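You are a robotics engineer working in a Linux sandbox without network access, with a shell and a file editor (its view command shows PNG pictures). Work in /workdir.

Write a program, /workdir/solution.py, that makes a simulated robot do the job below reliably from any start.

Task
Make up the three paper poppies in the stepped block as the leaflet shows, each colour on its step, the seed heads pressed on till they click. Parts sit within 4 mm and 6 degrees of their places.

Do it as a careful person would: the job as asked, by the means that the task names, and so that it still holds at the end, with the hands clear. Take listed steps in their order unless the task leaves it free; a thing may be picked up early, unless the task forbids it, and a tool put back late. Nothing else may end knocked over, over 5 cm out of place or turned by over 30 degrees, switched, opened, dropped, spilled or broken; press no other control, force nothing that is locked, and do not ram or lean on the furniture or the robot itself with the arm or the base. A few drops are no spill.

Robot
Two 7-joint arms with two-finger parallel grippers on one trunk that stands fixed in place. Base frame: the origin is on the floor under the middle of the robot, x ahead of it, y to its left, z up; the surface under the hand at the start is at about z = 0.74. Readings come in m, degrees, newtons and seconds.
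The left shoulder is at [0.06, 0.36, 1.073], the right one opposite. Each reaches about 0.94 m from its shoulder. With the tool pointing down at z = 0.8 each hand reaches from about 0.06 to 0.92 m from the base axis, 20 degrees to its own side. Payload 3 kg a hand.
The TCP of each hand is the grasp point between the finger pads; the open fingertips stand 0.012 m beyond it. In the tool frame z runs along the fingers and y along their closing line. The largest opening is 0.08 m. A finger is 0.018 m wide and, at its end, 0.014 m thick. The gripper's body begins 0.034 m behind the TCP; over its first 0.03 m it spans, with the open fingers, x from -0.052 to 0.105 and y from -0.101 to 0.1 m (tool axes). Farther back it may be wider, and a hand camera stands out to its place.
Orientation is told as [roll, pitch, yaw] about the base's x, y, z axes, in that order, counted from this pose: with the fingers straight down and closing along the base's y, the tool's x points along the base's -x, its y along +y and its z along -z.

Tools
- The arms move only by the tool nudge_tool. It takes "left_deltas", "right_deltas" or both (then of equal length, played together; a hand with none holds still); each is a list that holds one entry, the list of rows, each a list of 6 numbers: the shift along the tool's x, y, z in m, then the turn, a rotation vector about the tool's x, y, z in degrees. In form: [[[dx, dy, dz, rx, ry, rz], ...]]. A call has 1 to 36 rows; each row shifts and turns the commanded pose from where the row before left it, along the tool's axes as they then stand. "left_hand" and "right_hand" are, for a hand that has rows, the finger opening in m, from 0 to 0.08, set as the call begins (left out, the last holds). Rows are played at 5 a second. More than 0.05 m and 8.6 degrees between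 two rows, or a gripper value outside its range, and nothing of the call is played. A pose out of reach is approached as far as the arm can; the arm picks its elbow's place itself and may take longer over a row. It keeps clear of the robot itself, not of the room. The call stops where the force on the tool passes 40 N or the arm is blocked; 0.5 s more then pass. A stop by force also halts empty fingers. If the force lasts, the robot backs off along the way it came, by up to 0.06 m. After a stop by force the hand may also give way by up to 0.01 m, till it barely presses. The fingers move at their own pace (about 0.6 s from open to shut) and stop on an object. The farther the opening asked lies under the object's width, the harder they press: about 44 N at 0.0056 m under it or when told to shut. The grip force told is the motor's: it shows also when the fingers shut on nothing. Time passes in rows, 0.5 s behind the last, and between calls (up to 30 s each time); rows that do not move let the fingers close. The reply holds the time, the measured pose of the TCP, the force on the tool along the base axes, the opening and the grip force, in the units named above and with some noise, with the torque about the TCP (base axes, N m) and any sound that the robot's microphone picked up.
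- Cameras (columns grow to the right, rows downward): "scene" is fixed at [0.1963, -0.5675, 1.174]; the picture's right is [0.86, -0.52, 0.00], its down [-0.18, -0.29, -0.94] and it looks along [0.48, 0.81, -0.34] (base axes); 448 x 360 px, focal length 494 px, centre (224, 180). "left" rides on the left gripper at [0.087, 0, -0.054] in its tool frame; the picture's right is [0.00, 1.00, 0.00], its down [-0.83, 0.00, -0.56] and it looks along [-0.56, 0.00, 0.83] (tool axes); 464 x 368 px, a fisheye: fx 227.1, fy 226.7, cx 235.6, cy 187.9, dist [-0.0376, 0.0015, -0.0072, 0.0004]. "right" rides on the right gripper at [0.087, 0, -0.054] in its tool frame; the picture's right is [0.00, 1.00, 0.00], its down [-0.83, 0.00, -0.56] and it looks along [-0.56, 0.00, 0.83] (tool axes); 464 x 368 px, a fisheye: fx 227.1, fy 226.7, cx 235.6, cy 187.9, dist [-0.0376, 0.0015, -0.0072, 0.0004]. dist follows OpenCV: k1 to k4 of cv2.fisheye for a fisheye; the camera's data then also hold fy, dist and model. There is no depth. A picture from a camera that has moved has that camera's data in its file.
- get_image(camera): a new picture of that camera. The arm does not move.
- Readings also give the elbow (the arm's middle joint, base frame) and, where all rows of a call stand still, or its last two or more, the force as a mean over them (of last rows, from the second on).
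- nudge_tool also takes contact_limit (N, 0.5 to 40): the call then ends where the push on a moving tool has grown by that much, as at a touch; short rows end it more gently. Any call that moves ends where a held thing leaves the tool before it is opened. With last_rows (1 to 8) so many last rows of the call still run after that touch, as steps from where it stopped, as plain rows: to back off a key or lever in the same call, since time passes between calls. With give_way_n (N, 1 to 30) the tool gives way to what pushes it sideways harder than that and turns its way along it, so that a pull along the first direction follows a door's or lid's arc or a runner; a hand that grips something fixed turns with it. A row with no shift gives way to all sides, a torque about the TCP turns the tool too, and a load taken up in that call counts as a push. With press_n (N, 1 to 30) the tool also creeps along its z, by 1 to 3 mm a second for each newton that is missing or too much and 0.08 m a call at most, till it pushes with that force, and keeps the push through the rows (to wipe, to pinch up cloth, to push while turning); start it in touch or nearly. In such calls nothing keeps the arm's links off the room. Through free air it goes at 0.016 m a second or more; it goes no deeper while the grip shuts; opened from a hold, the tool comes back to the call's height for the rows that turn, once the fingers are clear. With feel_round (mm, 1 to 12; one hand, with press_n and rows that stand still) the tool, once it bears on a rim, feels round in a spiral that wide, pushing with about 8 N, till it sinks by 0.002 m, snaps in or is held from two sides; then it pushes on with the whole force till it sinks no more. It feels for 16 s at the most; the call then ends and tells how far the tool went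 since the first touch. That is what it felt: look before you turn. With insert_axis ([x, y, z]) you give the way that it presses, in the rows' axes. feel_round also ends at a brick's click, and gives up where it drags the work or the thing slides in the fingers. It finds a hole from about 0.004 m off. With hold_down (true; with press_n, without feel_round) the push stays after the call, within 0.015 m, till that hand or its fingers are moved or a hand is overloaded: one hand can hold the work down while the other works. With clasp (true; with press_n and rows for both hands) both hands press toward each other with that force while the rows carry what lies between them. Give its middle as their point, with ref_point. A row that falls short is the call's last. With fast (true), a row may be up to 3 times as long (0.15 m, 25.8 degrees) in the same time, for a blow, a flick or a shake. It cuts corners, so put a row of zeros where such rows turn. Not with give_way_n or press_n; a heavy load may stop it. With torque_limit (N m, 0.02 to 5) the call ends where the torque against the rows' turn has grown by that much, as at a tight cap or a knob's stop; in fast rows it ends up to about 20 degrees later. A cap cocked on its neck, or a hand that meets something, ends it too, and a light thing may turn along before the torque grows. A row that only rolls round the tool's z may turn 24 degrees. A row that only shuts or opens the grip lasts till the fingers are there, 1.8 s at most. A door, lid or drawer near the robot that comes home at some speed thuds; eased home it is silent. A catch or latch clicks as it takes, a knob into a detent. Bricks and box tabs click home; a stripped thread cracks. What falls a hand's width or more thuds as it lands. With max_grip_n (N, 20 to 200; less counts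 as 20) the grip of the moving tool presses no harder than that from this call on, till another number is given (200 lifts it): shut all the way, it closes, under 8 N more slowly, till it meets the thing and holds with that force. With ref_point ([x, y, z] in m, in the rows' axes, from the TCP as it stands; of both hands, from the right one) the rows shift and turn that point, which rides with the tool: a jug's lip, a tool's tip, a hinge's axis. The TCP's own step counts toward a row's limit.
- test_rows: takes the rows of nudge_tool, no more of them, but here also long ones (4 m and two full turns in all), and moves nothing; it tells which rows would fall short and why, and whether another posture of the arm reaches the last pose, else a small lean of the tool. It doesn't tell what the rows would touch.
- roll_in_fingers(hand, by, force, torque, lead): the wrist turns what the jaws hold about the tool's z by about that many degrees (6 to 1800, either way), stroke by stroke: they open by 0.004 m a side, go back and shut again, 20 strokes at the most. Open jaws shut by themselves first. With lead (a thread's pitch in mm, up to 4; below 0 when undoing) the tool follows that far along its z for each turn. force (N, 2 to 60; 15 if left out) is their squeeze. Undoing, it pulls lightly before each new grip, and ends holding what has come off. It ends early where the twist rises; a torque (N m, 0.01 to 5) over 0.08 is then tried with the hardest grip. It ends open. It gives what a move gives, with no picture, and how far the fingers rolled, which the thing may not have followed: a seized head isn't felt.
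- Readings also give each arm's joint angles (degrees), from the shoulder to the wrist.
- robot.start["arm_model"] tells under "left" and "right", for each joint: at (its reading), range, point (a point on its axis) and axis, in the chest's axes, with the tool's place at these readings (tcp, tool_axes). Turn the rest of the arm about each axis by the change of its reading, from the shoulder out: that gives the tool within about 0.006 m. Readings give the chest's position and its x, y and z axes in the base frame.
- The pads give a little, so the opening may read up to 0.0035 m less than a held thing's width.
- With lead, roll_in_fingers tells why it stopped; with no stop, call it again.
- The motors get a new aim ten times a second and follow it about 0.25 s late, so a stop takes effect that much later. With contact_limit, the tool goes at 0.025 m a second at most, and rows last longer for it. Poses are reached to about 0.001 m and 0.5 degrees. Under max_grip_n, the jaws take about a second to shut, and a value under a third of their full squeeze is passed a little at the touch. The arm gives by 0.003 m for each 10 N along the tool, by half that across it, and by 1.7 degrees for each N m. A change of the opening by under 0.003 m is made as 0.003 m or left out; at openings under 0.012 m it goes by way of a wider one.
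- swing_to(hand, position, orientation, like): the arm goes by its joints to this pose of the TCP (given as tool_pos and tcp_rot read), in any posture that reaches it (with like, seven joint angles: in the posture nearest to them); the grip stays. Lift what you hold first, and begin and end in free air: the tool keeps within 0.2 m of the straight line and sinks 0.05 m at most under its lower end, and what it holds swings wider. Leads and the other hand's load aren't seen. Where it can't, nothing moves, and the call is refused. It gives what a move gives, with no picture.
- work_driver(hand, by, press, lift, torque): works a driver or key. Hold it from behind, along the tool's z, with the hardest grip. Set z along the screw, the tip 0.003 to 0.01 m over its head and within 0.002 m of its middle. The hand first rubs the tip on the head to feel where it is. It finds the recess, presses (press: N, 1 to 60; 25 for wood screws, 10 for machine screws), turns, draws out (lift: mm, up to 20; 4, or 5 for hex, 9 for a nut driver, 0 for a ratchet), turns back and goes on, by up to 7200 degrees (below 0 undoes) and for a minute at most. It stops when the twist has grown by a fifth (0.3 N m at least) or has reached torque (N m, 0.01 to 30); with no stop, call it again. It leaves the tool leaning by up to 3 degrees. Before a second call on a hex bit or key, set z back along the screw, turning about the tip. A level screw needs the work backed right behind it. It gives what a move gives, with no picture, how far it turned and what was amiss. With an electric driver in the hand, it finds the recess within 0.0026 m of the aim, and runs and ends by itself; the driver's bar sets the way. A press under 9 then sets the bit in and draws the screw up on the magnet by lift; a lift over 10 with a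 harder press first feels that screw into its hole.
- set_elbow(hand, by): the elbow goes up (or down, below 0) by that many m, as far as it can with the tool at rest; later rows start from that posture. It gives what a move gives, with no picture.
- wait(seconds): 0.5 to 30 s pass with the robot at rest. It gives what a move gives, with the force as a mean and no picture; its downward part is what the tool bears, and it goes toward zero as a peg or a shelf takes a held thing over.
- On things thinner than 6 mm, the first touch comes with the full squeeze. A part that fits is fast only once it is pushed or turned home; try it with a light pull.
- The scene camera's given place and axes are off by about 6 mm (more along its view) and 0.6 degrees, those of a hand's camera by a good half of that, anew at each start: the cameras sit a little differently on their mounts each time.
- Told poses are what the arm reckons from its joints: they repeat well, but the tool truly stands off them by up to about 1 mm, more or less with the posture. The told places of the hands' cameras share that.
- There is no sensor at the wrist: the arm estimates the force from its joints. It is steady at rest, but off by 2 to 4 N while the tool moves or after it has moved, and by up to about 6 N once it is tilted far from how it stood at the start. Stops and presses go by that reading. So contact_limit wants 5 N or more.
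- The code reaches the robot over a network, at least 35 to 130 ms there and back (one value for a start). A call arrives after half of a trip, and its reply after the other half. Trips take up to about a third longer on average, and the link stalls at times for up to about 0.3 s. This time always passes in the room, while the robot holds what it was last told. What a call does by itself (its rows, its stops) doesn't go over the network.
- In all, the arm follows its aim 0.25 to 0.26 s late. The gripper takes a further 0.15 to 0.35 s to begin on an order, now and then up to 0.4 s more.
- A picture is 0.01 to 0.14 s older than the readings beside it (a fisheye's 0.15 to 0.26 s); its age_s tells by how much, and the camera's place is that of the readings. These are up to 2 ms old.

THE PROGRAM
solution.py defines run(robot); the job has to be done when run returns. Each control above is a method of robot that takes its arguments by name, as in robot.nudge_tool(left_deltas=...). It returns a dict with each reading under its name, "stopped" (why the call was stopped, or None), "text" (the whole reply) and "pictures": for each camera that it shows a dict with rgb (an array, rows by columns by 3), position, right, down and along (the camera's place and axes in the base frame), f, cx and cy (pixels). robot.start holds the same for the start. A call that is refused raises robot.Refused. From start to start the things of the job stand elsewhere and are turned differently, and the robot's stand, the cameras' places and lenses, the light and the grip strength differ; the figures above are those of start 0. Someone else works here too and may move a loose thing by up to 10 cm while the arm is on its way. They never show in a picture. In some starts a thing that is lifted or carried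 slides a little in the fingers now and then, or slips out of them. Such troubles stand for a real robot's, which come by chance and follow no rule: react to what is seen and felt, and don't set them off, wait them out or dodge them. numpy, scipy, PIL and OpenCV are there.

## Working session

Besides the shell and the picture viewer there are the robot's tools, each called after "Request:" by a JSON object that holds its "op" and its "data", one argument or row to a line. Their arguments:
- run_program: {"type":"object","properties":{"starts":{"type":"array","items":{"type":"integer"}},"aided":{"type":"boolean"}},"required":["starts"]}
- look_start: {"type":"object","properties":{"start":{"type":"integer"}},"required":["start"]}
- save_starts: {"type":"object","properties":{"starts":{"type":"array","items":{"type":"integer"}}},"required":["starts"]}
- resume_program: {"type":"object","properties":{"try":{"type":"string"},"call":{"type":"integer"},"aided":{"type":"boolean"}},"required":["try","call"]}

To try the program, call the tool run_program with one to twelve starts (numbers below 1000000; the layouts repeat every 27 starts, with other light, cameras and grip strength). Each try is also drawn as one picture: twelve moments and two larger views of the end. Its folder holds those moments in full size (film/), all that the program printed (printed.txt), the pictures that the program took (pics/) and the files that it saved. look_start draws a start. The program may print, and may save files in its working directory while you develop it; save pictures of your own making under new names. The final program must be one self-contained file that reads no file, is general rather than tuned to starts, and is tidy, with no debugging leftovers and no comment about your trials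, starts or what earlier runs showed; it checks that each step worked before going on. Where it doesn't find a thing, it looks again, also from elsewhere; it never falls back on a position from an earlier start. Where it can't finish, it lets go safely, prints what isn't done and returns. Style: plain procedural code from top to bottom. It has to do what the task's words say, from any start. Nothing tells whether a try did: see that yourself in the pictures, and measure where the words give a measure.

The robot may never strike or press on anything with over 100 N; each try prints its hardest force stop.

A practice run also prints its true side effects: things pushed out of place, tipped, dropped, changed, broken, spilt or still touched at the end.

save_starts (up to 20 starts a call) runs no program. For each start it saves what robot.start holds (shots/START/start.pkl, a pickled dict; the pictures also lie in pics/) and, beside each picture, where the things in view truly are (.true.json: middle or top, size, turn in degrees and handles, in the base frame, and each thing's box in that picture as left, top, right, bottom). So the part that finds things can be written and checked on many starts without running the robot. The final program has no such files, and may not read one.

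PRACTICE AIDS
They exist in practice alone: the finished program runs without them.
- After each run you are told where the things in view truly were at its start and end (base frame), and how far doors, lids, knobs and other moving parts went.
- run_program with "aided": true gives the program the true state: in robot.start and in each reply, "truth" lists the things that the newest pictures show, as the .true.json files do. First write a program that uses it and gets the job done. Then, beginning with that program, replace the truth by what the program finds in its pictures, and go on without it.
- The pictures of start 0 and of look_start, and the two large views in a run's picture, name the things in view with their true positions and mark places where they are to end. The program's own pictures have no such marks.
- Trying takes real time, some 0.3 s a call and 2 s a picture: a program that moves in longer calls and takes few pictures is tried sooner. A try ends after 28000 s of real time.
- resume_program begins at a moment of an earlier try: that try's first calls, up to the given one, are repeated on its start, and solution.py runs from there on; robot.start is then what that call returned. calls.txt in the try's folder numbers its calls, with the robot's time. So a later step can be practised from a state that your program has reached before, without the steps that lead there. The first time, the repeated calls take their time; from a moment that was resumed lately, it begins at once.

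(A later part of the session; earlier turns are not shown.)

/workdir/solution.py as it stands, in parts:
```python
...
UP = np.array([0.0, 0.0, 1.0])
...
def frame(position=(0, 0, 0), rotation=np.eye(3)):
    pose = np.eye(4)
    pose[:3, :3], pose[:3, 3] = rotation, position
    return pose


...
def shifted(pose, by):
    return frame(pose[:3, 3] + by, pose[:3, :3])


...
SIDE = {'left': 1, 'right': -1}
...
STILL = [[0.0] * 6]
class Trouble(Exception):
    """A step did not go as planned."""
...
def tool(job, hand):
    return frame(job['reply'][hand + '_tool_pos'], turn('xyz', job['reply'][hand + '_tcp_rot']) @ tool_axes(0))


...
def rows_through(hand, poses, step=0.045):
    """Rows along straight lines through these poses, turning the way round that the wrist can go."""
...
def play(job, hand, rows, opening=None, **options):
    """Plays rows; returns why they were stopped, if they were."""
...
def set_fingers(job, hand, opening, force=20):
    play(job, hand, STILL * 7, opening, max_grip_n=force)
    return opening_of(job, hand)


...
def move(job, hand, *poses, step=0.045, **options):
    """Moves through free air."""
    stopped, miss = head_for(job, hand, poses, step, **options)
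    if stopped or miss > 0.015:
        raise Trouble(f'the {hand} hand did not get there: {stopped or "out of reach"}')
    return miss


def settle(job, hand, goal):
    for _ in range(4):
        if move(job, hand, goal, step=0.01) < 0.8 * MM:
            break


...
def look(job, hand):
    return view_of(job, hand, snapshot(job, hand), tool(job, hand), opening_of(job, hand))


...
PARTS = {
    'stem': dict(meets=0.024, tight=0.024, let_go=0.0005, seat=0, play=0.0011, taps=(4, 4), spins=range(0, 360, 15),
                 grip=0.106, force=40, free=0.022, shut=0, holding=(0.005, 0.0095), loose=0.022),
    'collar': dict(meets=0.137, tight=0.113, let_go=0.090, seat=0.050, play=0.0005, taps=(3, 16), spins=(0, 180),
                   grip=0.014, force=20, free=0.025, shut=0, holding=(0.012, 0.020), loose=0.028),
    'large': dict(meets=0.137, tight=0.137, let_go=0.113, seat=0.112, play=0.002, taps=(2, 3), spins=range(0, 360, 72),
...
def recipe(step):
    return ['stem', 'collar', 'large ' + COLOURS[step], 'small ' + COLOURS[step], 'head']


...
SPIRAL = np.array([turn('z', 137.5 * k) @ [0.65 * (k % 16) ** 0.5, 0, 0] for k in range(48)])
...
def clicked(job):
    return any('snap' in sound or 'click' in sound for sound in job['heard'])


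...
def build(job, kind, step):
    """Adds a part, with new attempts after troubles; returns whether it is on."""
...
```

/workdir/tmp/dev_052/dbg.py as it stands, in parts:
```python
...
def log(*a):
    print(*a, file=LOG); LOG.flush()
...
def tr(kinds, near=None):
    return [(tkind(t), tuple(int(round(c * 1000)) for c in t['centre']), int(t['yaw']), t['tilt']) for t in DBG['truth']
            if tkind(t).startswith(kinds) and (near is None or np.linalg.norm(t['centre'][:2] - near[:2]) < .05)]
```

```bash
cd /workdir; cat > dev/e27.py <<'EOF'

def run(robot):
    job = {'robot': robot, 'reply': robot.start, 'heard': [], 'mount': {}, 'wood': {}, 'surveyed': False,
           'loose': [], 'fixtures': [], 'unknown': [], 'tried': [], 'held': None, 'moves': Counter(),
           'built': [[], [], []], 'undone': []}
    job['aim'] = {hand: tool(job, hand) for hand in SIDE}; hand = 'left'
    real_press = globals()['press_home']; out = {}; stored = {}
    real_slip = globals()['slip_on']
    def slip(job, step, mouth, offsets):
        stored.update(mouth=mouth, step=step); return real_slip(job, step, mouth, offsets)
    globals()['slip_on'] = slip
    def press(job, hand, top):
        if clicked(job): return True
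        mouth, step = stored['mouth'], stored['step']
        rng = np.random.default_rng(int(mouth[0] * 1e6))
        axes = tool(job, hand)[:3, :3]
        rest = frame(mouth + UP * (.1295 - .137))
        g = frame(rest[:3, 3] + UP * .031, axes)
        def yaws():
            look(job, hand)
            return {t[0].split()[0]: t[2] for t in tr(('small', 'large', 'stem', 'collar'), mouth)}
        def diff(a, b): return [int((b[n] - a[n] + 180) % 360 - 180) if n in a and n in b else 99 for n in ('small', 'large', 'collar', 'stem')]
        y0 = yaws()
        try:
          for k in range(7):
            for n, (dz, soft) in enumerate(((.0015, 0), (-.001, 0), (.0015, 1), (-.001, 1))):
                move(job, hand, shifted(g, UP * .02), g, step=.012, opening=.022); settle(job, hand, g)
                w = set_fingers(job, hand, 0, 200)
                job['held'] = {'kind': 'head', 'hand': hand, 'pose': np.linalg.inv(tool(job, hand)) @ rest, 'taken_at': g}
                z = tool(job, hand)[2, 3]
                move(job, hand, shifted(job['aim'][hand], UP * .0105), step=.005)
                PARTS['head']['let_go'] = .1295 + dz
                ok = real_slip(job, step, mouth + [*rng.normal(0, .0003, 2), 0], .0013 * SPIRAL[:6])
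                e = tool(job, hand)[2, 3] - z; F = job['reply'][hand + '_contact_force'][2]
                if not ok or clicked(job): log('EXP', n, 'abort', ok, job['heard']); raise Trouble('exp')
                y1 = yaws()
                if soft: set_fingers(job, hand, 0, 20)
                set_fingers(job, hand, .022); job['held'] = None
                move(job, hand, shifted(g, UP * .03), step=.01); y2 = yaws()
                log('EXP', n, round(e * 1000, 1), w, F, diff(y0, y1), diff(y1, y2), job['heard'])
                out.setdefault(n, []).append((max(diff(y0, y1), key=abs), max(diff(y1, y2), key=abs))); y0 = y2
                if clicked(job): raise Trouble('exp')
          # press in the grip
          move(job, hand, shifted(g, UP * .02), g, step=.012, opening=.022); settle(job, hand, g)
          set_fingers(job, hand, 0, 200); f0 = job['reply'][hand + '_contact_force'][2]; Fs = []
          for _ in range(14):
              pose = tool(job, hand)
              play(job, hand, rows_through(hand, [pose, shifted(pose, -UP * .002)], 0.0015) + STILL * 2)
              Fs.append((round(job['reply'][hand + '_contact_force'][2] - f0), round((tool(job, hand)[2, 3] - g[2, 3]) * 1000, 1)))
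              if clicked(job) or Fs[-1][0] > 32 or Fs[-1][1] < -6: break
          for _ in range(8):
              if job['reply'][hand + '_contact_force'][2] - f0 > 3:
                  pose = tool(job, hand); play(job, hand, rows_through(hand, [pose, shifted(pose, UP * .002)], 0.0015) + STILL * 2)
          job['aim'][hand] = tool(job, hand); y1 = yaws()
          set_fingers(job, hand, .022); move(job, hand, shifted(g, UP * .03), step=.01); y2 = yaws()
          log('GRIPPRESS', clicked(job), Fs, diff(y0, y1), diff(y1, y2))
        except Trouble:
            set_fingers(job, hand, .022); job['held'] = None
            move(job, hand, shifted(g, UP * .045), step=.01)
        PARTS['head']['let_go'] = .131
        return clicked(job) or real_press(job, hand, top)
    globals()['press_home'] = press
    for layer, step in ((layer, step) for layer in range(5) for step in (2, 1, 0)):
        if not build(job, recipe(step)[layer], step): break
    for key, v in out.items(): print(key, len(v), [x for x in v if x != (0, 0)])
EOF
cat dev/p[1-5].py dev/e27.py dev/dbg.py > solution.py; python3 -m py_compile solution.py
```

```text
(no output)
```

Request:
{"op": "run_program", "data": {
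  "starts": [156,157,158,159,160,161,162,163,164,165],
  "aided": true
}}

```text
start 156: the program ran to its end; ended at 1460 s after 986 calls; force stops 0; side effects: none; picture: runs/057_start156/film.png
truly, at the start (base frame, m): stepped block middle [0.656, 0.311, 0.767], turned -90.0 degrees; poppy stem middle [0.802, 0.109, 0.814], turned -103.0 degrees; leaf collar middle [0.513, 0.534, 0.751], turned 164.0 degrees; large orange petal cup middle [0.624, 0.062, 0.754], turned -121.0 degrees; small orange petal cup middle [0.776, 0.419, 0.753], turned 22.0 degrees; poppy stem middle [0.79, 0.058, 0.814], turned -103.0 degrees; leaf collar middle [0.471, 0.256, 0.751], turned 141.0 degrees; large yellow petal cup middle [0.694, 0.532, 0.754], turned 37.0 degrees; small yellow petal cup middle [0.757, -0.065, 0.753], turned -3.0 degrees; poppy stem middle [0.779, 0.008, 0.814], turned -103.0 degrees; leaf collar middle [0.578, 0.254, 0.751], turned 79.0 degrees; large pink petal cup middle [0.431, 0.369, 0.754], turned 8.0 degrees; small pink petal cup middle [0.775, 0.324, 0.753], turned -42.0 degrees; seed head middle [0.651, -0.043, 0.749], turned 126.0 degrees; seed head middle [0.54, 0.094, 0.749], turned 76.0 degrees; seed head middle [0.763, 0.225, 0.749], turned 131.0 degrees
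truly, at the end (base frame, m): stepped block middle [0.656, 0.311, 0.767], turned -90.0 degrees; poppy stem middle [0.656, 0.216, 0.814], turned -58.0 degrees; leaf collar middle [0.656, 0.217, 0.807], turned 111.0 degrees; large orange petal cup middle [0.656, 0.405, 0.896], turned -91.0 degrees; small orange petal cup middle [0.656, 0.405, 0.903], turned 30.0 degrees; poppy stem middle [0.656, 0.311, 0.826], turned -73.0 degrees; leaf collar middle [0.655, 0.31, 0.819], turned 37.0 degrees; large yellow petal cup middle [0.655, 0.311, 0.884], turned -18.0 degrees; small yellow petal cup middle [0.656, 0.311, 0.891], turned 36.0 degrees; poppy stem middle [0.656, 0.404, 0.838], turned -73.0 degrees; leaf collar middle [0.656, 0.405, 0.831], turned -54.0 degrees; large pink petal cup middle [0.656, 0.217, 0.872], turned -18.0 degrees; small pink petal cup middle [0.657, 0.217, 0.879], turned -142.0 degrees; seed head middle [0.656, 0.216, 0.891], turned -35.0 degrees; seed head middle [0.656, 0.404, 0.915], turned -36.0 degrees; seed head middle [0.656, 0.311, 0.903], turned -54.0 degrees
stem: the head is not where it was
0 8 []
1 8 [(1, 0), (0, -1)]
2 6 [(-1, 0)]
3 6 [(0, 1)]
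cpu 53 pics 210 calls 720

start 157: the program ran to its end; ended at 2205 s after 1488 calls; force stops 0; side effects: none; picture: runs/057_start157/film.png
truly, at the start (base frame, m): stepped block middle [0.667, 0.28, 0.767], turned -90.0 degrees; poppy stem middle [0.808, 0.048, 0.814], turned -85.0 degrees; leaf collar middle [0.405, 0.313, 0.751], turned -100.0 degrees; large orange petal cup middle [0.672, 0.023, 0.754], turned -171.0 degrees; small orange petal cup middle [0.532, 0.355, 0.753], turned 159.0 degrees; poppy stem middle [0.812, -0.004, 0.814], turned -85.0 degrees; leaf collar middle [0.378, 0.091, 0.751], turned -86.0 degrees; large yellow petal cup middle [0.446, 0.51, 0.754], turned -113.0 degrees; small yellow petal cup middle [0.527, 0.237, 0.753], turned 130.0 degrees; poppy stem middle [0.816, -0.056, 0.814], turned -85.0 degrees; leaf collar middle [0.526, 0.145, 0.751], turned 34.0 degrees; large pink petal cup middle [0.77, 0.392, 0.754], turned -15.0 degrees; small pink petal cup middle [0.791, 0.295, 0.753], turned -173.0 degrees; seed head middle [0.666, -0.091, 0.749], turned 138.0 degrees; seed head middle [0.573, -0.078, 0.749], turned -66.0 degrees; seed head middle [0.806, -0.132, 0.749], turned 116.0 degrees
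truly, at the end (base frame, m): stepped block middle [0.667, 0.28, 0.767], turned -90.0 degrees; poppy stem middle [0.668, 0.186, 0.814], turned -86.0 degrees; leaf collar middle [0.667, 0.281, 0.819], turned -143.0 degrees; large orange petal cup middle [0.667, 0.374, 0.896], turned -162.0 degrees; small orange petal cup middle [0.667, 0.375, 0.903], turned 128.0 degrees; poppy stem middle [0.667, 0.28, 0.826], turned -85.0 degrees; leaf collar middle [0.668, 0.187, 0.807], turned -71.0 degrees; large yellow petal cup middle [0.667, 0.281, 0.884], turned -161.0 degrees; small yellow petal cup middle [0.668, 0.281, 0.891], turned 127.0 degrees; poppy stem middle [0.667, 0.374, 0.838], turned -85.0 degrees; leaf collar middle [0.667, 0.374, 0.831], turned 126.0 degrees; large pink petal cup middle [0.668, 0.187, 0.872], turned -88.0 degrees; small pink petal cup middle [0.667, 0.187, 0.879], turned 127.0 degrees; seed head middle [0.668, 0.186, 0.891], turned -50.0 degrees; seed head middle [0.667, 0.28, 0.902], turned -50.0 degrees; seed head middle [0.888, -0.097, 0.749], turned -108.0 degrees
collar: the head is not where it was
collar: something is in the way at the head
collar: something is in the way at the head
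collar: something is in the way at the head
collar: something is in the way at the head
head: something is in the way at the head
head: something is in the way at the head
head: something is in the way at the head
head: no hand can get at the head
head: something is in the way at the head
head: no hand can get at the head
0 8 []
1 8 []
2 8 [(1, 0)]
3 8 []
cpu 95 pics 312 calls 1050

start 158: the program ran to its end; ended at 2054 s after 1487 calls; force stops 0; side effects: none; picture: runs/057_start158/film.png
truly, at the start (base frame, m): stepped block middle [0.684, 0.292, 0.767], turned -89.0 degrees; poppy stem middle [0.8, 0.093, 0.814], turned -90.0 degrees; leaf collar middle [0.405, 0.357, 0.751], turned 178.0 degrees; large orange petal cup middle [0.688, 0.015, 0.754], turned 131.0 degrees; small orange petal cup middle [0.778, 0.406, 0.753], turned -67.0 degrees; poppy stem middle [0.8, 0.041, 0.814], turned -90.0 degrees; leaf collar middle [0.535, 0.025, 0.751], turned -100.0 degrees; large yellow petal cup middle [0.383, 0.509, 0.754], turned 134.0 degrees; small yellow petal cup middle [0.792, 0.264, 0.753], turned -82.0 degrees; poppy stem middle [0.8, -0.011, 0.814], turned -90.0 degrees; leaf collar middle [0.564, 0.477, 0.751], turned 22.0 degrees; large pink petal cup middle [0.693, 0.535, 0.754], turned -146.0 degrees; small pink petal cup middle [0.6, 0.198, 0.753], turned 91.0 degrees; seed head middle [0.565, 0.375, 0.749], turned 54.0 degrees; seed head middle [0.456, 0.239, 0.749], turned -136.0 degrees; seed head middle [0.483, 0.327, 0.749], turned -170.0 degrees
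truly, at the end (base frame, m): stepped block middle [0.684, 0.292, 0.767], turned -89.0 degrees; poppy stem middle [0.685, 0.198, 0.814], turned -32.0 degrees; leaf collar middle [0.684, 0.291, 0.819], turned 37.0 degrees; large orange petal cup middle [0.683, 0.386, 0.896], turned 127.0 degrees; small orange petal cup middle [0.683, 0.385, 0.903], turned -55.0 degrees; poppy stem middle [0.684, 0.292, 0.826], turned -60.0 degrees; leaf collar middle [0.685, 0.198, 0.807], turned -72.0 degrees; large yellow petal cup middle [0.685, 0.291, 0.884], turned 128.0 degrees; small yellow petal cup middle [0.684, 0.291, 0.891], turned -145.0 degrees; poppy stem middle [0.684, 0.385, 0.838], turned -72.0 degrees; leaf collar middle [0.683, 0.385, 0.831], turned -54.0 degrees; large pink petal cup middle [0.685, 0.197, 0.872], turned 128.0 degrees; small pink petal cup middle [0.685, 0.198, 0.879], turned 37.0 degrees; seed head middle [0.684, 0.292, 0.903], turned -34.0 degrees; seed head middle [0.684, 0.386, 0.914], turned -35.0 degrees; seed head middle [0.685, 0.198, 0.891], turned 153.0 degrees
head: the left hand did not get there: stopped in row 7 (left hand): the held thing left the tool; the commanded pose is now the measured one
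0 12 [(-1, 0), (1, 0)]
1 12 [(0, 1)]
2 11 [(1, 0)]
3 11 [(1, 0), (0, 1), (0, 1)]
cpu 49 pics 260 calls 1169

start 159: the program ran to its end; ended at 1814 s after 1266 calls; force stops 0; side effects: none; picture: runs/057_start159/film.png
truly, at the start (base frame, m): stepped block middle [0.64, 0.212, 0.767], turned -80.0 degrees; poppy stem middle [0.796, 0.027, 0.814], turned -97.0 degrees; leaf collar middle [0.397, 0.281, 0.751], turned 115.0 degrees; large orange petal cup middle [0.503, -0.095, 0.754], turned 107.0 degrees; small orange petal cup middle [0.782, 0.357, 0.753], turned 129.0 degrees; poppy stem middle [0.789, -0.024, 0.814], turned -97.0 degrees; leaf collar middle [0.528, 0.187, 0.751], turned -63.0 degrees; large yellow petal cup middle [0.626, 0.463, 0.754], turned -67.0 degrees; small yellow petal cup middle [0.79, 0.146, 0.753], turned -49.0 degrees; poppy stem middle [0.783, -0.076, 0.814], turned -97.0 degrees; leaf collar middle [0.448, 0.41, 0.751], turned 148.0 degrees; large pink petal cup middle [0.768, 0.474, 0.754], turned 149.0 degrees; small pink petal cup middle [0.787, 0.243, 0.753], turned -10.0 degrees; seed head middle [0.515, 0.274, 0.749], turned -105.0 degrees; seed head middle [0.69, -0.109, 0.749], turned 6.0 degrees; seed head middle [0.666, 0.018, 0.749], turned 131.0 degrees
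truly, at the end (base frame, m): stepped block middle [0.64, 0.212, 0.767], turned -80.0 degrees; poppy stem middle [0.657, 0.12, 0.814], turned -88.0 degrees; leaf collar middle [0.656, 0.12, 0.807], turned 119.0 degrees; large orange petal cup middle [0.623, 0.304, 0.896], turned 138.0 degrees; small orange petal cup middle [0.624, 0.304, 0.903], turned 134.0 degrees; poppy stem middle [0.64, 0.212, 0.826], turned -88.0 degrees; leaf collar middle [0.624, 0.304, 0.831], turned -45.0 degrees; large yellow petal cup middle [0.639, 0.213, 0.884], turned -79.0 degrees; small yellow petal cup middle [0.64, 0.213, 0.891], turned -48.0 degrees; poppy stem middle [0.624, 0.305, 0.838], turned -71.0 degrees; leaf collar middle [0.639, 0.212, 0.819], turned 48.0 degrees; large pink petal cup middle [0.656, 0.12, 0.872], turned -10.0 degrees; small pink petal cup middle [0.656, 0.12, 0.879], turned -48.0 degrees; seed head middle [0.64, 0.212, 0.903], turned -39.0 degrees; seed head middle [0.656, 0.12, 0.891], turned -66.0 degrees; seed head middle [0.624, 0.305, 0.914], turned -76.0 degrees
0 14 [(-1, 0), (0, 1)]
1 14 [(1, 0), (1, 0), (-1, 0)]
2 14 [(-1, 0), (-1, 0), (-1, 0)]
3 14 [(0, -1), (0, -1)]
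cpu 41 pics 247 calls 983

start 160: the program ran to its end; ended at 1102 s after 740 calls; force stops 0; side effects: none; picture: runs/057_start160/film.png
truly, at the start (base frame, m): stepped block middle [0.665, 0.264, 0.767], turned -93.0 degrees; poppy stem middle [0.76, 0.058, 0.814], turned -94.0 degrees; leaf collar middle [0.459, 0.425, 0.751], turned 81.0 degrees; large orange petal cup middle [0.659, -0.036, 0.754], turned 83.0 degrees; small orange petal cup middle [0.797, 0.445, 0.753], turned 114.0 degrees; poppy stem middle [0.756, 0.006, 0.814], turned -94.0 degrees; leaf collar middle [0.508, 0.311, 0.751], turned -179.0 degrees; large yellow petal cup middle [0.56, 0.386, 0.754], turned 175.0 degrees; small yellow petal cup middle [0.764, 0.146, 0.753], turned -134.0 degrees; poppy stem middle [0.752, -0.045, 0.814], turned -94.0 degrees; leaf collar middle [0.494, 0.155, 0.751], turned -118.0 degrees; large pink petal cup middle [0.616, 0.516, 0.754], turned -91.0 degrees; small pink petal cup middle [0.777, 0.284, 0.753], turned -118.0 degrees; seed head middle [0.512, -0.09, 0.749], turned 76.0 degrees; seed head middle [0.824, 0.008, 0.749], turned -132.0 degrees; seed head middle [0.617, 0.077, 0.749], turned -136.0 degrees
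truly, at the end (base frame, m): stepped block middle [0.665, 0.264, 0.767], turned -93.0 degrees; poppy stem middle [0.66, 0.17, 0.814], turned -75.0 degrees; leaf collar middle [0.664, 0.264, 0.819], turned 34.0 degrees; large orange petal cup middle [0.669, 0.358, 0.896], turned 124.0 degrees; small orange petal cup middle [0.669, 0.358, 0.903], turned 121.0 degrees; poppy stem middle [0.664, 0.263, 0.826], turned -82.0 degrees; leaf collar middle [0.669, 0.357, 0.831], turned 122.0 degrees; large yellow petal cup middle [0.664, 0.264, 0.884], turned 124.0 degrees; small yellow petal cup middle [0.664, 0.264, 0.891], turned -146.0 degrees; poppy stem middle [0.669, 0.358, 0.838], turned -82.0 degrees; leaf collar middle [0.66, 0.17, 0.807], turned -73.0 degrees; large pink petal cup middle [0.66, 0.17, 0.872], turned -167.0 degrees; small pink petal cup middle [0.66, 0.17, 0.879], turned -148.0 degrees; seed head middle [0.665, 0.264, 0.903], turned -48.0 degrees; seed head middle [0.659, 0.17, 0.891], turned -53.0 degrees; seed head middle [0.669, 0.357, 0.915], turned -57.0 degrees
0 4 [(-1, 0)]
1 4 [(-1, 0), (0, 1)]
2 1 []
3 1 []
cpu 38 pics 158 calls 528

start 161: the program ran to its end; ended at 2254 s after 1686 calls; force stops 0; side effects: none; picture: runs/057_start161/film.png
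truly, at the start (base frame, m): stepped block middle [0.629, 0.242, 0.767], turned -81.0 degrees; poppy stem middle [0.784, 0.005, 0.814], turned -82.0 degrees; leaf collar middle [0.495, 0.401, 0.751], turned -18.0 degrees; large orange petal cup middle [0.677, -0.006, 0.754], turned 169.0 degrees; small orange petal cup middle [0.733, 0.377, 0.753], turned -5.0 degrees; poppy stem middle [0.791, -0.047, 0.814], turned -82.0 degrees; leaf collar middle [0.513, 0.296, 0.751], turned -28.0 degrees; large yellow petal cup middle [0.554, 0.558, 0.754], turned 170.0 degrees; small yellow petal cup middle [0.76, 0.11, 0.753], turned -79.0 degrees; poppy stem middle [0.798, -0.098, 0.814], turned -82.0 degrees; leaf collar middle [0.484, 0.204, 0.751], turned -64.0 degrees; large pink petal cup middle [0.709, 0.478, 0.754], turned 15.0 degrees; small pink petal cup middle [0.755, 0.291, 0.753], turned -26.0 degrees; seed head middle [0.529, 0.08, 0.749], turned 65.0 degrees; seed head middle [0.572, 0.048, 0.749], turned 83.0 degrees; seed head middle [0.561, -0.04, 0.749], turned 87.0 degrees
truly, at the end (base frame, m): stepped block middle [0.629, 0.242, 0.767], turned -81.0 degrees; poppy stem middle [0.643, 0.15, 0.814], turned -90.0 degrees; leaf collar middle [0.629, 0.243, 0.819], turned -134.0 degrees; large orange petal cup middle [0.615, 0.336, 0.896], turned -154.0 degrees; small orange petal cup middle [0.615, 0.336, 0.903], turned -48.0 degrees; poppy stem middle [0.629, 0.242, 0.826], turned -77.0 degrees; leaf collar middle [0.615, 0.336, 0.831], turned -47.0 degrees; large yellow petal cup middle [0.629, 0.243, 0.884], turned 135.0 degrees; small yellow petal cup middle [0.629, 0.243, 0.891], turned 42.0 degrees; poppy stem middle [0.615, 0.335, 0.838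], turned -58.0 degrees; leaf collar middle [0.642, 0.15, 0.807], turned -62.0 degrees; large pink petal cup middle [0.642, 0.149, 0.872], turned -82.0 degrees; small pink petal cup middle [0.642, 0.149, 0.879], turned -44.0 degrees; seed head middle [0.629, 0.242, 0.903], turned -46.0 degrees; seed head middle [0.615, 0.335, 0.914], turned -58.0 degrees; seed head middle [0.643, 0.15, 0.89], turned -76.0 degrees
0 21 [(-1, 0), (1, 0), (1, 0), (1, 0), (1, 0)]
1 21 [(0, 1), (0, -1), (-1, 1), (-1, 1), (1, 0), (0, 1), (1, 0), (0, -1)]
2 21 [(-1, 0), (0, -1), (-1, 0), (1, 0), (-2, 0), (-1, 0)]
3 21 [(0, 1), (0, 1), (1, 1), (0, 1), (-1, 0)]
cpu 44 pics 308 calls 1334

start 162: the program ran to its end; ended at 1928 s after 1220 calls; force stops 0; side effects: none; picture: runs/057_start162/film.png
truly, at the start (base frame, m): stepped block middle [0.649, 0.236, 0.767], turned -93.0 degrees; poppy stem middle [0.783, 0.013, 0.814], turned -85.0 degrees; leaf collar middle [0.482, 0.094, 0.751], turned -173.0 degrees; large orange petal cup middle [0.643, 0.011, 0.754], turned 101.0 degrees; small orange petal cup middle [0.758, 0.451, 0.753], turned -163.0 degrees; poppy stem middle [0.787, -0.038, 0.814], turned -85.0 degrees; leaf collar middle [0.545, 0.006, 0.751], turned 119.0 degrees; large yellow petal cup middle [0.441, 0.45, 0.754], turned 124.0 degrees; small yellow petal cup middle [0.538, 0.256, 0.753], turned 4.0 degrees; poppy stem middle [0.792, -0.09, 0.814], turned -85.0 degrees; leaf collar middle [0.408, 0.226, 0.751], turned 86.0 degrees; large pink petal cup middle [0.647, 0.482, 0.754], turned 48.0 degrees; small pink petal cup middle [0.766, 0.222, 0.753], turned -37.0 degrees; seed head middle [0.523, 0.334, 0.749], turned 15.0 degrees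; seed head middle [0.505, 0.157, 0.749], turned 93.0 degrees; seed head middle [0.551, -0.087, 0.749], turned -5.0 degrees
truly, at the end (base frame, m): stepped block middle [0.649, 0.236, 0.767], turned -93.0 degrees; poppy stem middle [0.645, 0.143, 0.814], turned -88.0 degrees; leaf collar middle [0.649, 0.236, 0.819], turned -147.0 degrees; large orange petal cup middle [0.653, 0.331, 0.896], turned 121.0 degrees; small orange petal cup middle [0.654, 0.33, 0.903], turned -146.0 degrees; poppy stem middle [0.649, 0.236, 0.826], turned -98.0 degrees; leaf collar middle [0.654, 0.33, 0.831], turned 122.0 degrees; large yellow petal cup middle [0.649, 0.237, 0.884], turned 123.0 degrees; small yellow petal cup middle [0.65, 0.237, 0.891], turned -56.0 degrees; poppy stem middle [0.654, 0.33, 0.838], turned -56.0 degrees; leaf collar middle [0.645, 0.143, 0.807], turned 106.0 degrees; large pink petal cup middle [0.645, 0.143, 0.872], turned 54.0 degrees; small pink petal cup middle [0.645, 0.143, 0.879], turned -57.0 degrees; seed head middle [0.649, 0.237, 0.903], turned 126.0 degrees; seed head middle [0.579, 0.15, 0.749], turned 35.0 degrees; seed head middle [0.644, 0.142, 0.891], turned -72.0 degrees
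stem: the head is not where it was
head: the left hand did not get there: stopped in row 7 (left hand): the held thing left the tool; the commanded pose is now the measured one
head: no hand can get at the head
head: no hand can get at the head
head: no hand can get at the head
head: no hand can get at the head
head: no hand can get at the head
head: no hand can get at the head
0 10 []
1 10 [(0, 1), (0, -1)]
2 8 []
3 8 []
cpu 86 pics 281 calls 853

start 163: the program ran to its end; ended at 1906 s after 1382 calls; force stops 2, the hardest at 55 N; side effects: poppy inner0 is still touched; picture: runs/057_start163/film.png
truly, at the start (base frame, m): stepped block middle [0.621, 0.311, 0.767], turned -87.0 degrees; poppy stem middle [0.799, 0.007, 0.814], turned -83.0 degrees; leaf collar middle [0.729, 0.297, 0.751], turned -134.0 degrees; large orange petal cup middle [0.647, -0.074, 0.754], turned -10.0 degrees; small orange petal cup middle [0.765, 0.39, 0.753], turned -70.0 degrees; poppy stem middle [0.806, -0.045, 0.814], turned -83.0 degrees; leaf collar middle [0.746, 0.1, 0.751], turned 95.0 degrees; large yellow petal cup middle [0.435, 0.523, 0.754], turned -127.0 degrees; small yellow petal cup middle [0.448, 0.225, 0.753], turned 1.0 degrees; poppy stem middle [0.812, -0.096, 0.814], turned -83.0 degrees; leaf collar middle [0.473, 0.104, 0.751], turned 80.0 degrees; large pink petal cup middle [0.744, 0.508, 0.754], turned -19.0 degrees; small pink petal cup middle [0.791, 0.2, 0.753], turned -174.0 degrees; seed head middle [0.647, 0.093, 0.749], turned 93.0 degrees; seed head middle [0.55, 0.04, 0.749], turned -90.0 degrees; seed head middle [0.393, 0.159, 0.749], turned -152.0 degrees
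truly, at the end (base frame, m): stepped block middle [0.621, 0.311, 0.767], turned -87.0 degrees; poppy stem middle [0.627, 0.215, 0.815], turned -101.0 degrees; leaf collar middle [0.621, 0.311, 0.819], turned 41.0 degrees; large orange petal cup middle [0.615, 0.404, 0.927], turned 57.0 degrees; small orange petal cup middle [0.615, 0.404, 0.935], turned 36.0 degrees; poppy stem middle [0.621, 0.311, 0.826], turned -82.0 degrees; leaf collar middle [0.614, 0.405, 0.862], turned 129.0 degrees; large yellow petal cup middle [0.621, 0.311, 0.884], turned -157.0 degrees; small yellow petal cup middle [0.621, 0.311, 0.891], turned 37.0 degrees; poppy stem middle [0.614, 0.405, 0.869], turned -69.0 degrees; leaf collar middle [0.627, 0.215, 0.807], turned 117.0 degrees; large pink petal cup middle [0.627, 0.212, 0.873], turned -176.0 degrees; small pink petal cup middle [0.627, 0.212, 0.88], turned 136.0 degrees; seed head middle [0.628, 0.201, 0.889], turned 151.0 degrees; seed head middle [0.615, 0.404, 0.945], turned -50.0 degrees; seed head middle [0.621, 0.311, 0.903], turned -39.0 degrees
head: the left hand did not get there: stopped in row 6 (left hand): the held thing left the tool; the commanded pose is now the measured one
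head: the head is not where it was
0 14 [(1, 0), (3, 1)]
1 14 [(1, -1), (0, 1), (0, 1), (-2, -1), (-2, 2), (0, -1)]
2 12 [(-1, 0), (-1, 0)]
3 12 [(0, 1), (-3, -18), (2, -3), (0, 1), (1, -1)]
cpu 46 pics 268 calls 1060

start 164: the program ran to its end; ended at 2386 s after 1723 calls; force stops 0; side effects: none; picture: runs/057_start164/film.png
truly, at the start (base frame, m): stepped block middle [0.642, 0.259, 0.767], turned -98.0 degrees; poppy stem middle [0.772, 0.055, 0.814], turned -97.0 degrees; leaf collar middle [0.473, 0.33, 0.751], turned 64.0 degrees; large orange petal cup middle [0.664, -0.001, 0.754], turned -1.0 degrees; small orange petal cup middle [0.747, 0.267, 0.753], turned 95.0 degrees; poppy stem middle [0.766, 0.003, 0.814], turned -97.0 degrees; leaf collar middle [0.457, 0.089, 0.751], turned -24.0 degrees; large yellow petal cup middle [0.568, 0.503, 0.754], turned 25.0 degrees; small yellow petal cup middle [0.567, 0.061, 0.753], turned 162.0 degrees; poppy stem middle [0.759, -0.048, 0.814], turned -97.0 degrees; leaf collar middle [0.677, -0.11, 0.751], turned -3.0 degrees; large pink petal cup middle [0.727, 0.484, 0.754], turned -142.0 degrees; small pink petal cup middle [0.741, 0.179, 0.753], turned -93.0 degrees; seed head middle [0.81, -0.121, 0.749], turned 21.0 degrees; seed head middle [0.457, -0.045, 0.749], turned 69.0 degrees; seed head middle [0.654, 0.073, 0.749], turned 44.0 degrees
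truly, at the end (base frame, m): stepped block middle [0.642, 0.259, 0.767], turned -98.0 degrees; poppy stem middle [0.629, 0.166, 0.814], turned -46.0 degrees; leaf collar middle [0.63, 0.166, 0.807], turned 102.0 degrees; large orange petal cup middle [0.655, 0.352, 0.896], turned 46.0 degrees; small orange petal cup middle [0.654, 0.352, 0.903], turned 29.0 degrees; poppy stem middle [0.642, 0.259, 0.826], turned -74.0 degrees; leaf collar middle [0.642, 0.259, 0.819], turned 29.0 degrees; large yellow petal cup middle [0.643, 0.259, 0.884], turned -26.0 degrees; small yellow petal cup middle [0.643, 0.259, 0.891], turned 118.0 degrees; poppy stem middle [0.655, 0.352, 0.838], turned -89.0 degrees; leaf collar middle [0.655, 0.352, 0.831], turned -62.0 degrees; large pink petal cup middle [0.63, 0.166, 0.872], turned 47.0 degrees; small pink petal cup middle [0.629, 0.166, 0.879], turned -155.0 degrees; seed head middle [0.655, 0.352, 0.914], turned -47.0 degrees; seed head middle [0.642, 0.259, 0.902], turned -44.0 degrees; seed head middle [0.629, 0.166, 0.89], turned -76.0 degrees
stem: the small orange is not where it was
0 21 [(1, 0), (-1, 0), (1, 0)]
1 21 [(1, 0), (1, -2)]
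2 21 [(1, 0)]
3 21 [(0, 1), (-1, 0), (1, 0), (1, 0)]
cpu 59 pics 320 calls 1358

start 165: the program ran to its end; ended at 1923 s after 1399 calls; force stops 0; side effects: none; picture: runs/057_start165/film.png
truly, at the start (base frame, m): stepped block middle [0.673, 0.23, 0.767], turned -83.0 degrees; poppy stem middle [0.835, 0.061, 0.814], turned -85.0 degrees; leaf collar middle [0.529, 0.2, 0.751], turned 72.0 degrees; large orange petal cup middle [0.559, -0.118, 0.754], turned -38.0 degrees; small orange petal cup middle [0.815, 0.207, 0.753], turned 93.0 degrees; poppy stem middle [0.84, 0.009, 0.814], turned -85.0 degrees; leaf collar middle [0.696, 0.439, 0.751], turned -177.0 degrees; large yellow petal cup middle [0.39, 0.405, 0.754], turned 47.0 degrees; small yellow petal cup middle [0.686, -0.108, 0.753], turned -57.0 degrees; poppy stem middle [0.845, -0.043, 0.814], turned -85.0 degrees; leaf collar middle [0.355, 0.188, 0.751], turned 10.0 degrees; large pink petal cup middle [0.581, 0.499, 0.754], turned 108.0 degrees; small pink petal cup middle [0.553, 0.349, 0.753], turned 17.0 degrees; seed head middle [0.685, 0.03, 0.749], turned -45.0 degrees; seed head middle [0.76, -0.037, 0.749], turned 55.0 degrees; seed head middle [0.578, 0.083, 0.749], turned -143.0 degrees
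truly, at the end (base frame, m): stepped block middle [0.673, 0.23, 0.767], turned -83.0 degrees; poppy stem middle [0.685, 0.137, 0.814], turned -102.0 degrees; leaf collar middle [0.662, 0.324, 0.831], turned 132.0 degrees; large orange petal cup middle [0.662, 0.323, 0.896], turned -11.0 degrees; small orange petal cup middle [0.661, 0.323, 0.903], turned 45.0 degrees; poppy stem middle [0.673, 0.23, 0.826], turned -78.0 degrees; leaf collar middle [0.685, 0.137, 0.807], turned 115.0 degrees; large yellow petal cup middle [0.673, 0.231, 0.884], turned 60.0 degrees; small yellow petal cup middle [0.673, 0.231, 0.891], turned -48.0 degrees; poppy stem middle [0.661, 0.323, 0.838], turned -91.0 degrees; leaf collar middle [0.673, 0.231, 0.819], turned 45.0 degrees; large pink petal cup middle [0.685, 0.137, 0.872], turned 64.0 degrees; small pink petal cup middle [0.685, 0.137, 0.879], turned -44.0 degrees; seed head middle [0.673, 0.23, 0.903], turned -61.0 degrees; seed head middle [0.661, 0.323, 0.915], turned -53.0 degrees; seed head middle [0.685, 0.137, 0.891], turned -58.0 degrees
0 18 [(1, 0), (1, 0), (1, 0), (1, 0)]
1 18 [(0, 4), (0, -1)]
2 16 [(-1, 0)]
3 16 [(0, -1), (0, -1), (0, -1), (0, 1), (1, -1), (0, -1)]
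cpu 42 pics 272 calls 1086
```

```bash
cd /workdir/runs; grep -h "abort\|GRIPPRESS\|EXP.*snap" 057_*/log.txt | cut -c1-220; echo; grep -n "TROUBLE\|TAKE head\|SURVEYED\|DOWN" 057_start157/log.txt | cut -c1-200 | head -50
```

```text
EXP 1 -0.1 0.017 3.3 [0, 0, 0, 0] [0, 0, 0, 0] ['heard: snap']
EXP 3 -0.2 0.017 3.9 [0, 0, 0, 0] [0, 0, 0, 0] ['heard: snap']
EXP 1 0.0 0.017 3.3 [0, 0, 0, 0] [-1, 0, 0, 0] ['heard: snap']
EXP 3 -0.2 0.0168 1.4 [0, 0, 0, 0] [0, 0, 0, 0] ['heard: snap']
GRIPPRESS True [(4, np.float64(-0.0)), (8, np.float64(-0.2)), (10, np.float64(-0.4)), (14, np.float64(-1.3))] [0, 0, 0, 0] [1, 0, 0, 0]
EXP 3 0.0 0.0164 1.7 [0, 0, 0, 0] [0, 0, 0, 0] ['heard: snap']
EXP 1 -0.2 0.0168 2.6 [0, 0, 0, 0] [0, 0, 0, 0] ['heard: snap']
GRIPPRESS True [(5, np.float64(-0.2)), (8, np.float64(-0.4)), (11, np.float64(-0.6)), (12, np.float64(-0.7)), (15, np.float64(-1.6))] [0, 0, 0, 0] [-1, -1, 0, 0]
EXP 3 -0.4 0.0165 1.0 [0, 0, 0, 0] [0, 0, 0, 0] ['heard: snap']
EXP 3 -0.2 0.0167 1.9 [0, 0, 0, 0] [0, 0, 0, 0] ['heard: snap']
GRIPPRESS True [(4, np.float64(0.2)), (9, np.float64(-0.2)), (13, np.float64(-0.4)), (14, np.float64(-1.3))] [0, 0, 0, 0] [0, 0, 0, 0]
EXP 1 -0.2 0.0171 3.0 [0, 0, -1, 0] [0, 0, 0, 0] ['heard: snap']
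EXP 1 -0.4 0.0167 4.1 [0, 0, 0, 0] [0, 0, 0, 0] ['heard: snap']
EXP 1 -0.3 0.0171 3.7 [0, 0, 0, 0] [1, 0, 0, 0] ['heard: snap']
GRIPPRESS True [(4, np.float64(-0.5)), (7, np.float64(-0.6)), (11, np.float64(-0.6)), (14, np.float64(-0.9)), (15, np.float64(-2.0))] [0, 0, 0, 0] [0, 1, 0, 0]
EXP 3 0.0 0.017 2.9 [0, 0, 0, 0] [0, 0, 0, 0] ['heard: snap']
GRIPPRESS True [(5, np.float64(0.0)), (11, np.float64(-0.2)), (16, np.float64(-0.4)), (16, np.float64(-1.4))] [0, 0, 0, 0] [0, 0, 0, 0]
EXP 1 0.0 0.0168 3.5 [0, 0, 0, 0] [0, 0, 0, 0] ['heard: snap']
EXP 1 0.0 0.0168 3.9 [0, 0, 0, 0] [0, 0, 0, 0] ['heard: snap']
EXP 1 -0.1 0.0165 3.1 [0, 0, 0, 0] [0, 0, 0, 0] ['heard: snap']
GRIPPRESS True [(3, np.float64(-0.3)), (6, np.float64(-0.7)), (10, np.float64(-1.1)), (13, np.float64(-2.0))] [1, 1, 0, 0] [0, -1, 0, 0]
GRIPPRESS True [(4, np.float64(-0.4)), (6, np.float64(-0.5)), (9, np.float64(-0.7)), (13, np.float64(-0.9)), (15, np.float64(-2.3))] [0, 0, 0, 0] [0, 0, 0, 0]
GRIPPRESS True [(4, np.float64(-0.1)), (8, np.float64(-0.3)), (11, np.float64(-0.5)), (11, np.float64(-1.6))] [0, 0, 0, 0] [0, 0, 0, 0]
GRIPPRESS True [(3, np.float64(-0.7)), (7, np.float64(-0.7)), (11, np.float64(-0.9)), (14, np.float64(-1.3)), (16, np.float64(-2.3))] [0, 0, 0, 0] [0, 0, 0, 0]
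EXP 3 -0.1 0.0168 3.6 [0, 0, 0, 0] [0, 0, 0, 0] ['heard: snap']
EXP 1 -0.2 0.0168 3.9 [0, 0, 0, 0] [0, 0, 0, 0] ['heard: snap']
EXP 1 -0.2 0.0165 3.0 [0, 0, 0, 0] [0, 0, 0, 0] ['heard: snap']

26:SURVEYED 15 of 15 [array([ 0.1, -0.3, -5.7]), array([ 4.8,  1.1, -1.5])]
41:DOWN large pink
63:DOWN small pink
72:TAKE head at [ 676.7 -102.1  749. ] build=False [(3.9, 'l', -63, 0), (3.7, 'l', -43, 0), (3.5, 'l', -43, 12)]
85:DOWN head
234:TAKE head at [ 812.2 -147.   748.9] build=False [(-2.0, 'r', -86, 14), (-2.4, 'r', -88, 12), (-3.4, 'r', -85, 19)]
239:TROUBLE the head is not where it was match 0.0
267:SURVEYED 12 of 12 [array([ 0.1, -0.3, -5.7]), array([ 4.8,  1.1, -1.5])]
268:TAKE head at [ 902.  -101.5  749. ] build=False [(-5.5, 'r', -176, 27), (-7.2, 'r', 4, 27), (-9.0, 'r', -175, 31)]
278:TROUBLE something is in the way at the head match 0.18681318681318682
306:SURVEYED 12 of 12 [array([ 0.1, -0.3, -5.7]), array([ 4.8,  1.1, -1.5])]
307:TAKE head at [ 902.8 -101.7  748.7] build=False [(-8.3, 'r', -176, 27), (-9.2, 'r', -175, 31), (-10.7, 'r', -195, 31)]
317:TROUBLE something is in the way at the head match 0.14285714285714285
345:SURVEYED 12 of 12 [array([ 0.1, -0.3, -5.7]), array([ 4.8,  1.1, -1.5])]
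384:TAKE head at [ 902.  -100.   748.9] build=False [(-5.8, 'r', -174, 27), (-7.5, 'r', -173, 31), (-8.8, 'r', -194, 27)]
393:TROUBLE something is in the way at the head match 0.3103448275862069
421:SURVEYED 11 of 11 [array([ 0.1, -0.3, -5.7]), array([ 4.8,  1.1, -1.5])]
422:TAKE head at [ 902.4 -100.9  748.9] build=False [(-7.4, 'r', -174, 27), (-9.1, 'r', -174, 31), (-10.5, 'r', 6, 27)]
432:TROUBLE something is in the way at the head match 0.08888888888888889
460:SURVEYED 11 of 11 [array([ 0.1, -0.3, -5.7]), array([ 4.8,  1.1, -1.5])]
910:TAKE head at [ 460.8 -103.5  748.6] build=True [(4.0, 'r', 73, 0)]
1026:TROUBLE exp match 0.7938144329896907
1029:TAKE head at [566.2 -64.3 748.9] build=True [(3.3, 'r', -63, 0)]
1520:TAKE head at [ 902.4 -101.5  749. ] build=True []
1521:TAKE head at [ 902.4 -101.5  749. ] build=False [(-3.8, 'r', -176, 27), (-5.3, 'r', -175, 31), (-8.4, 'r', 4, 27)]
1530:TROUBLE something is in the way at the head match 0.3620689655172414
1558:SURVEYED 1 of 1 [array([ 0.1, -0.3, -5.7]), array([ 4.8,  1.1, -1.5])]
1559:TAKE head at [ 902.5 -101.   748.8] build=True []
1560:TAKE head at [ 902.5 -101.   748.8] build=False [(-8.8, 'r', -173, 27), (-8.9, 'r', -172, 31), (-10.0, 'r', 8, 31)]
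1570:TROUBLE something is in the way at the head match 0.09782608695652174
1598:SURVEYED 1 of 1 [array([ 0.1, -0.3, -5.7]), array([ 4.8,  1.1, -1.5])]
1599:TAKE head at [ 902.3 -101.4  748.7] build=True []
1600:TAKE head at [ 902.3 -101.4  748.7] build=False [(-5.3, 'r', -174, 27), (-9.9, 'r', 6, 27), (-10.7, 'r', -174, 31)]
1610:TROUBLE something is in the way at the head match 0.023255813953488372
1638:SURVEYED 1 of 1 [array([ 0.1, -0.3, -5.7]), array([ 4.8,  1.1, -1.5])]
1639:TAKE head at [ 902.7 -101.2  748.4] build=True []
1640:TAKE head at [ 902.7 -101.2  748.4] build=False [(-6.5, 'r', -175, 31), (-8.9, 'r', -175, 27)]
1641:TAKE head at [ 902.7 -101.2  748.4] build=True []
1642:TAKE head at [ 902.7 -101.2  748.4] build=False [(-6.5, 'r', -175, 31), (-8.9, 'r', -175, 27)]
1643:TAKE head at [ 902.7 -101.2  748.4] build=True []
1644:TAKE head at [ 902.7 -101.2  748.4] build=False [(-6.5, 'r', -175, 31), (-8.9, 'r', -175, 27)]
1645:TROUBLE no hand can get at the head match 0.2127659574468085
1673:SURVEYED 1 of 1 [array([ 0.1, -0.3, -5.7]), array([ 4.8,  1.1, -1.5])]
1674:TAKE head at [ 902.  -101.6  749. ] build=True []
1675:TAKE head at [ 902.  -101.6  749. ] build=False [(-6.6, 'r', -175, 31), (-8.8, 'r', -175, 27), (-11.7, 'r', 5, 31)]
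1685:TROUBLE something is in the way at the head match 0.07608695652173914
1713:SURVEYED 1 of 1 [array([ 0.1, -0.3, -5.7]), array([ 4.8,  1.1, -1.5])]
1714:TAKE head at [ 902.7 -101.7  748.8] build=True []
1715:TAKE head at [ 902.7 -101.7  748.8] build=False [(-5.3, 'r', -178, 27), (-8.6, 'r', -177, 31)]
1716:TAKE head at [ 902.7 -101.7  748.8] build=True []
```

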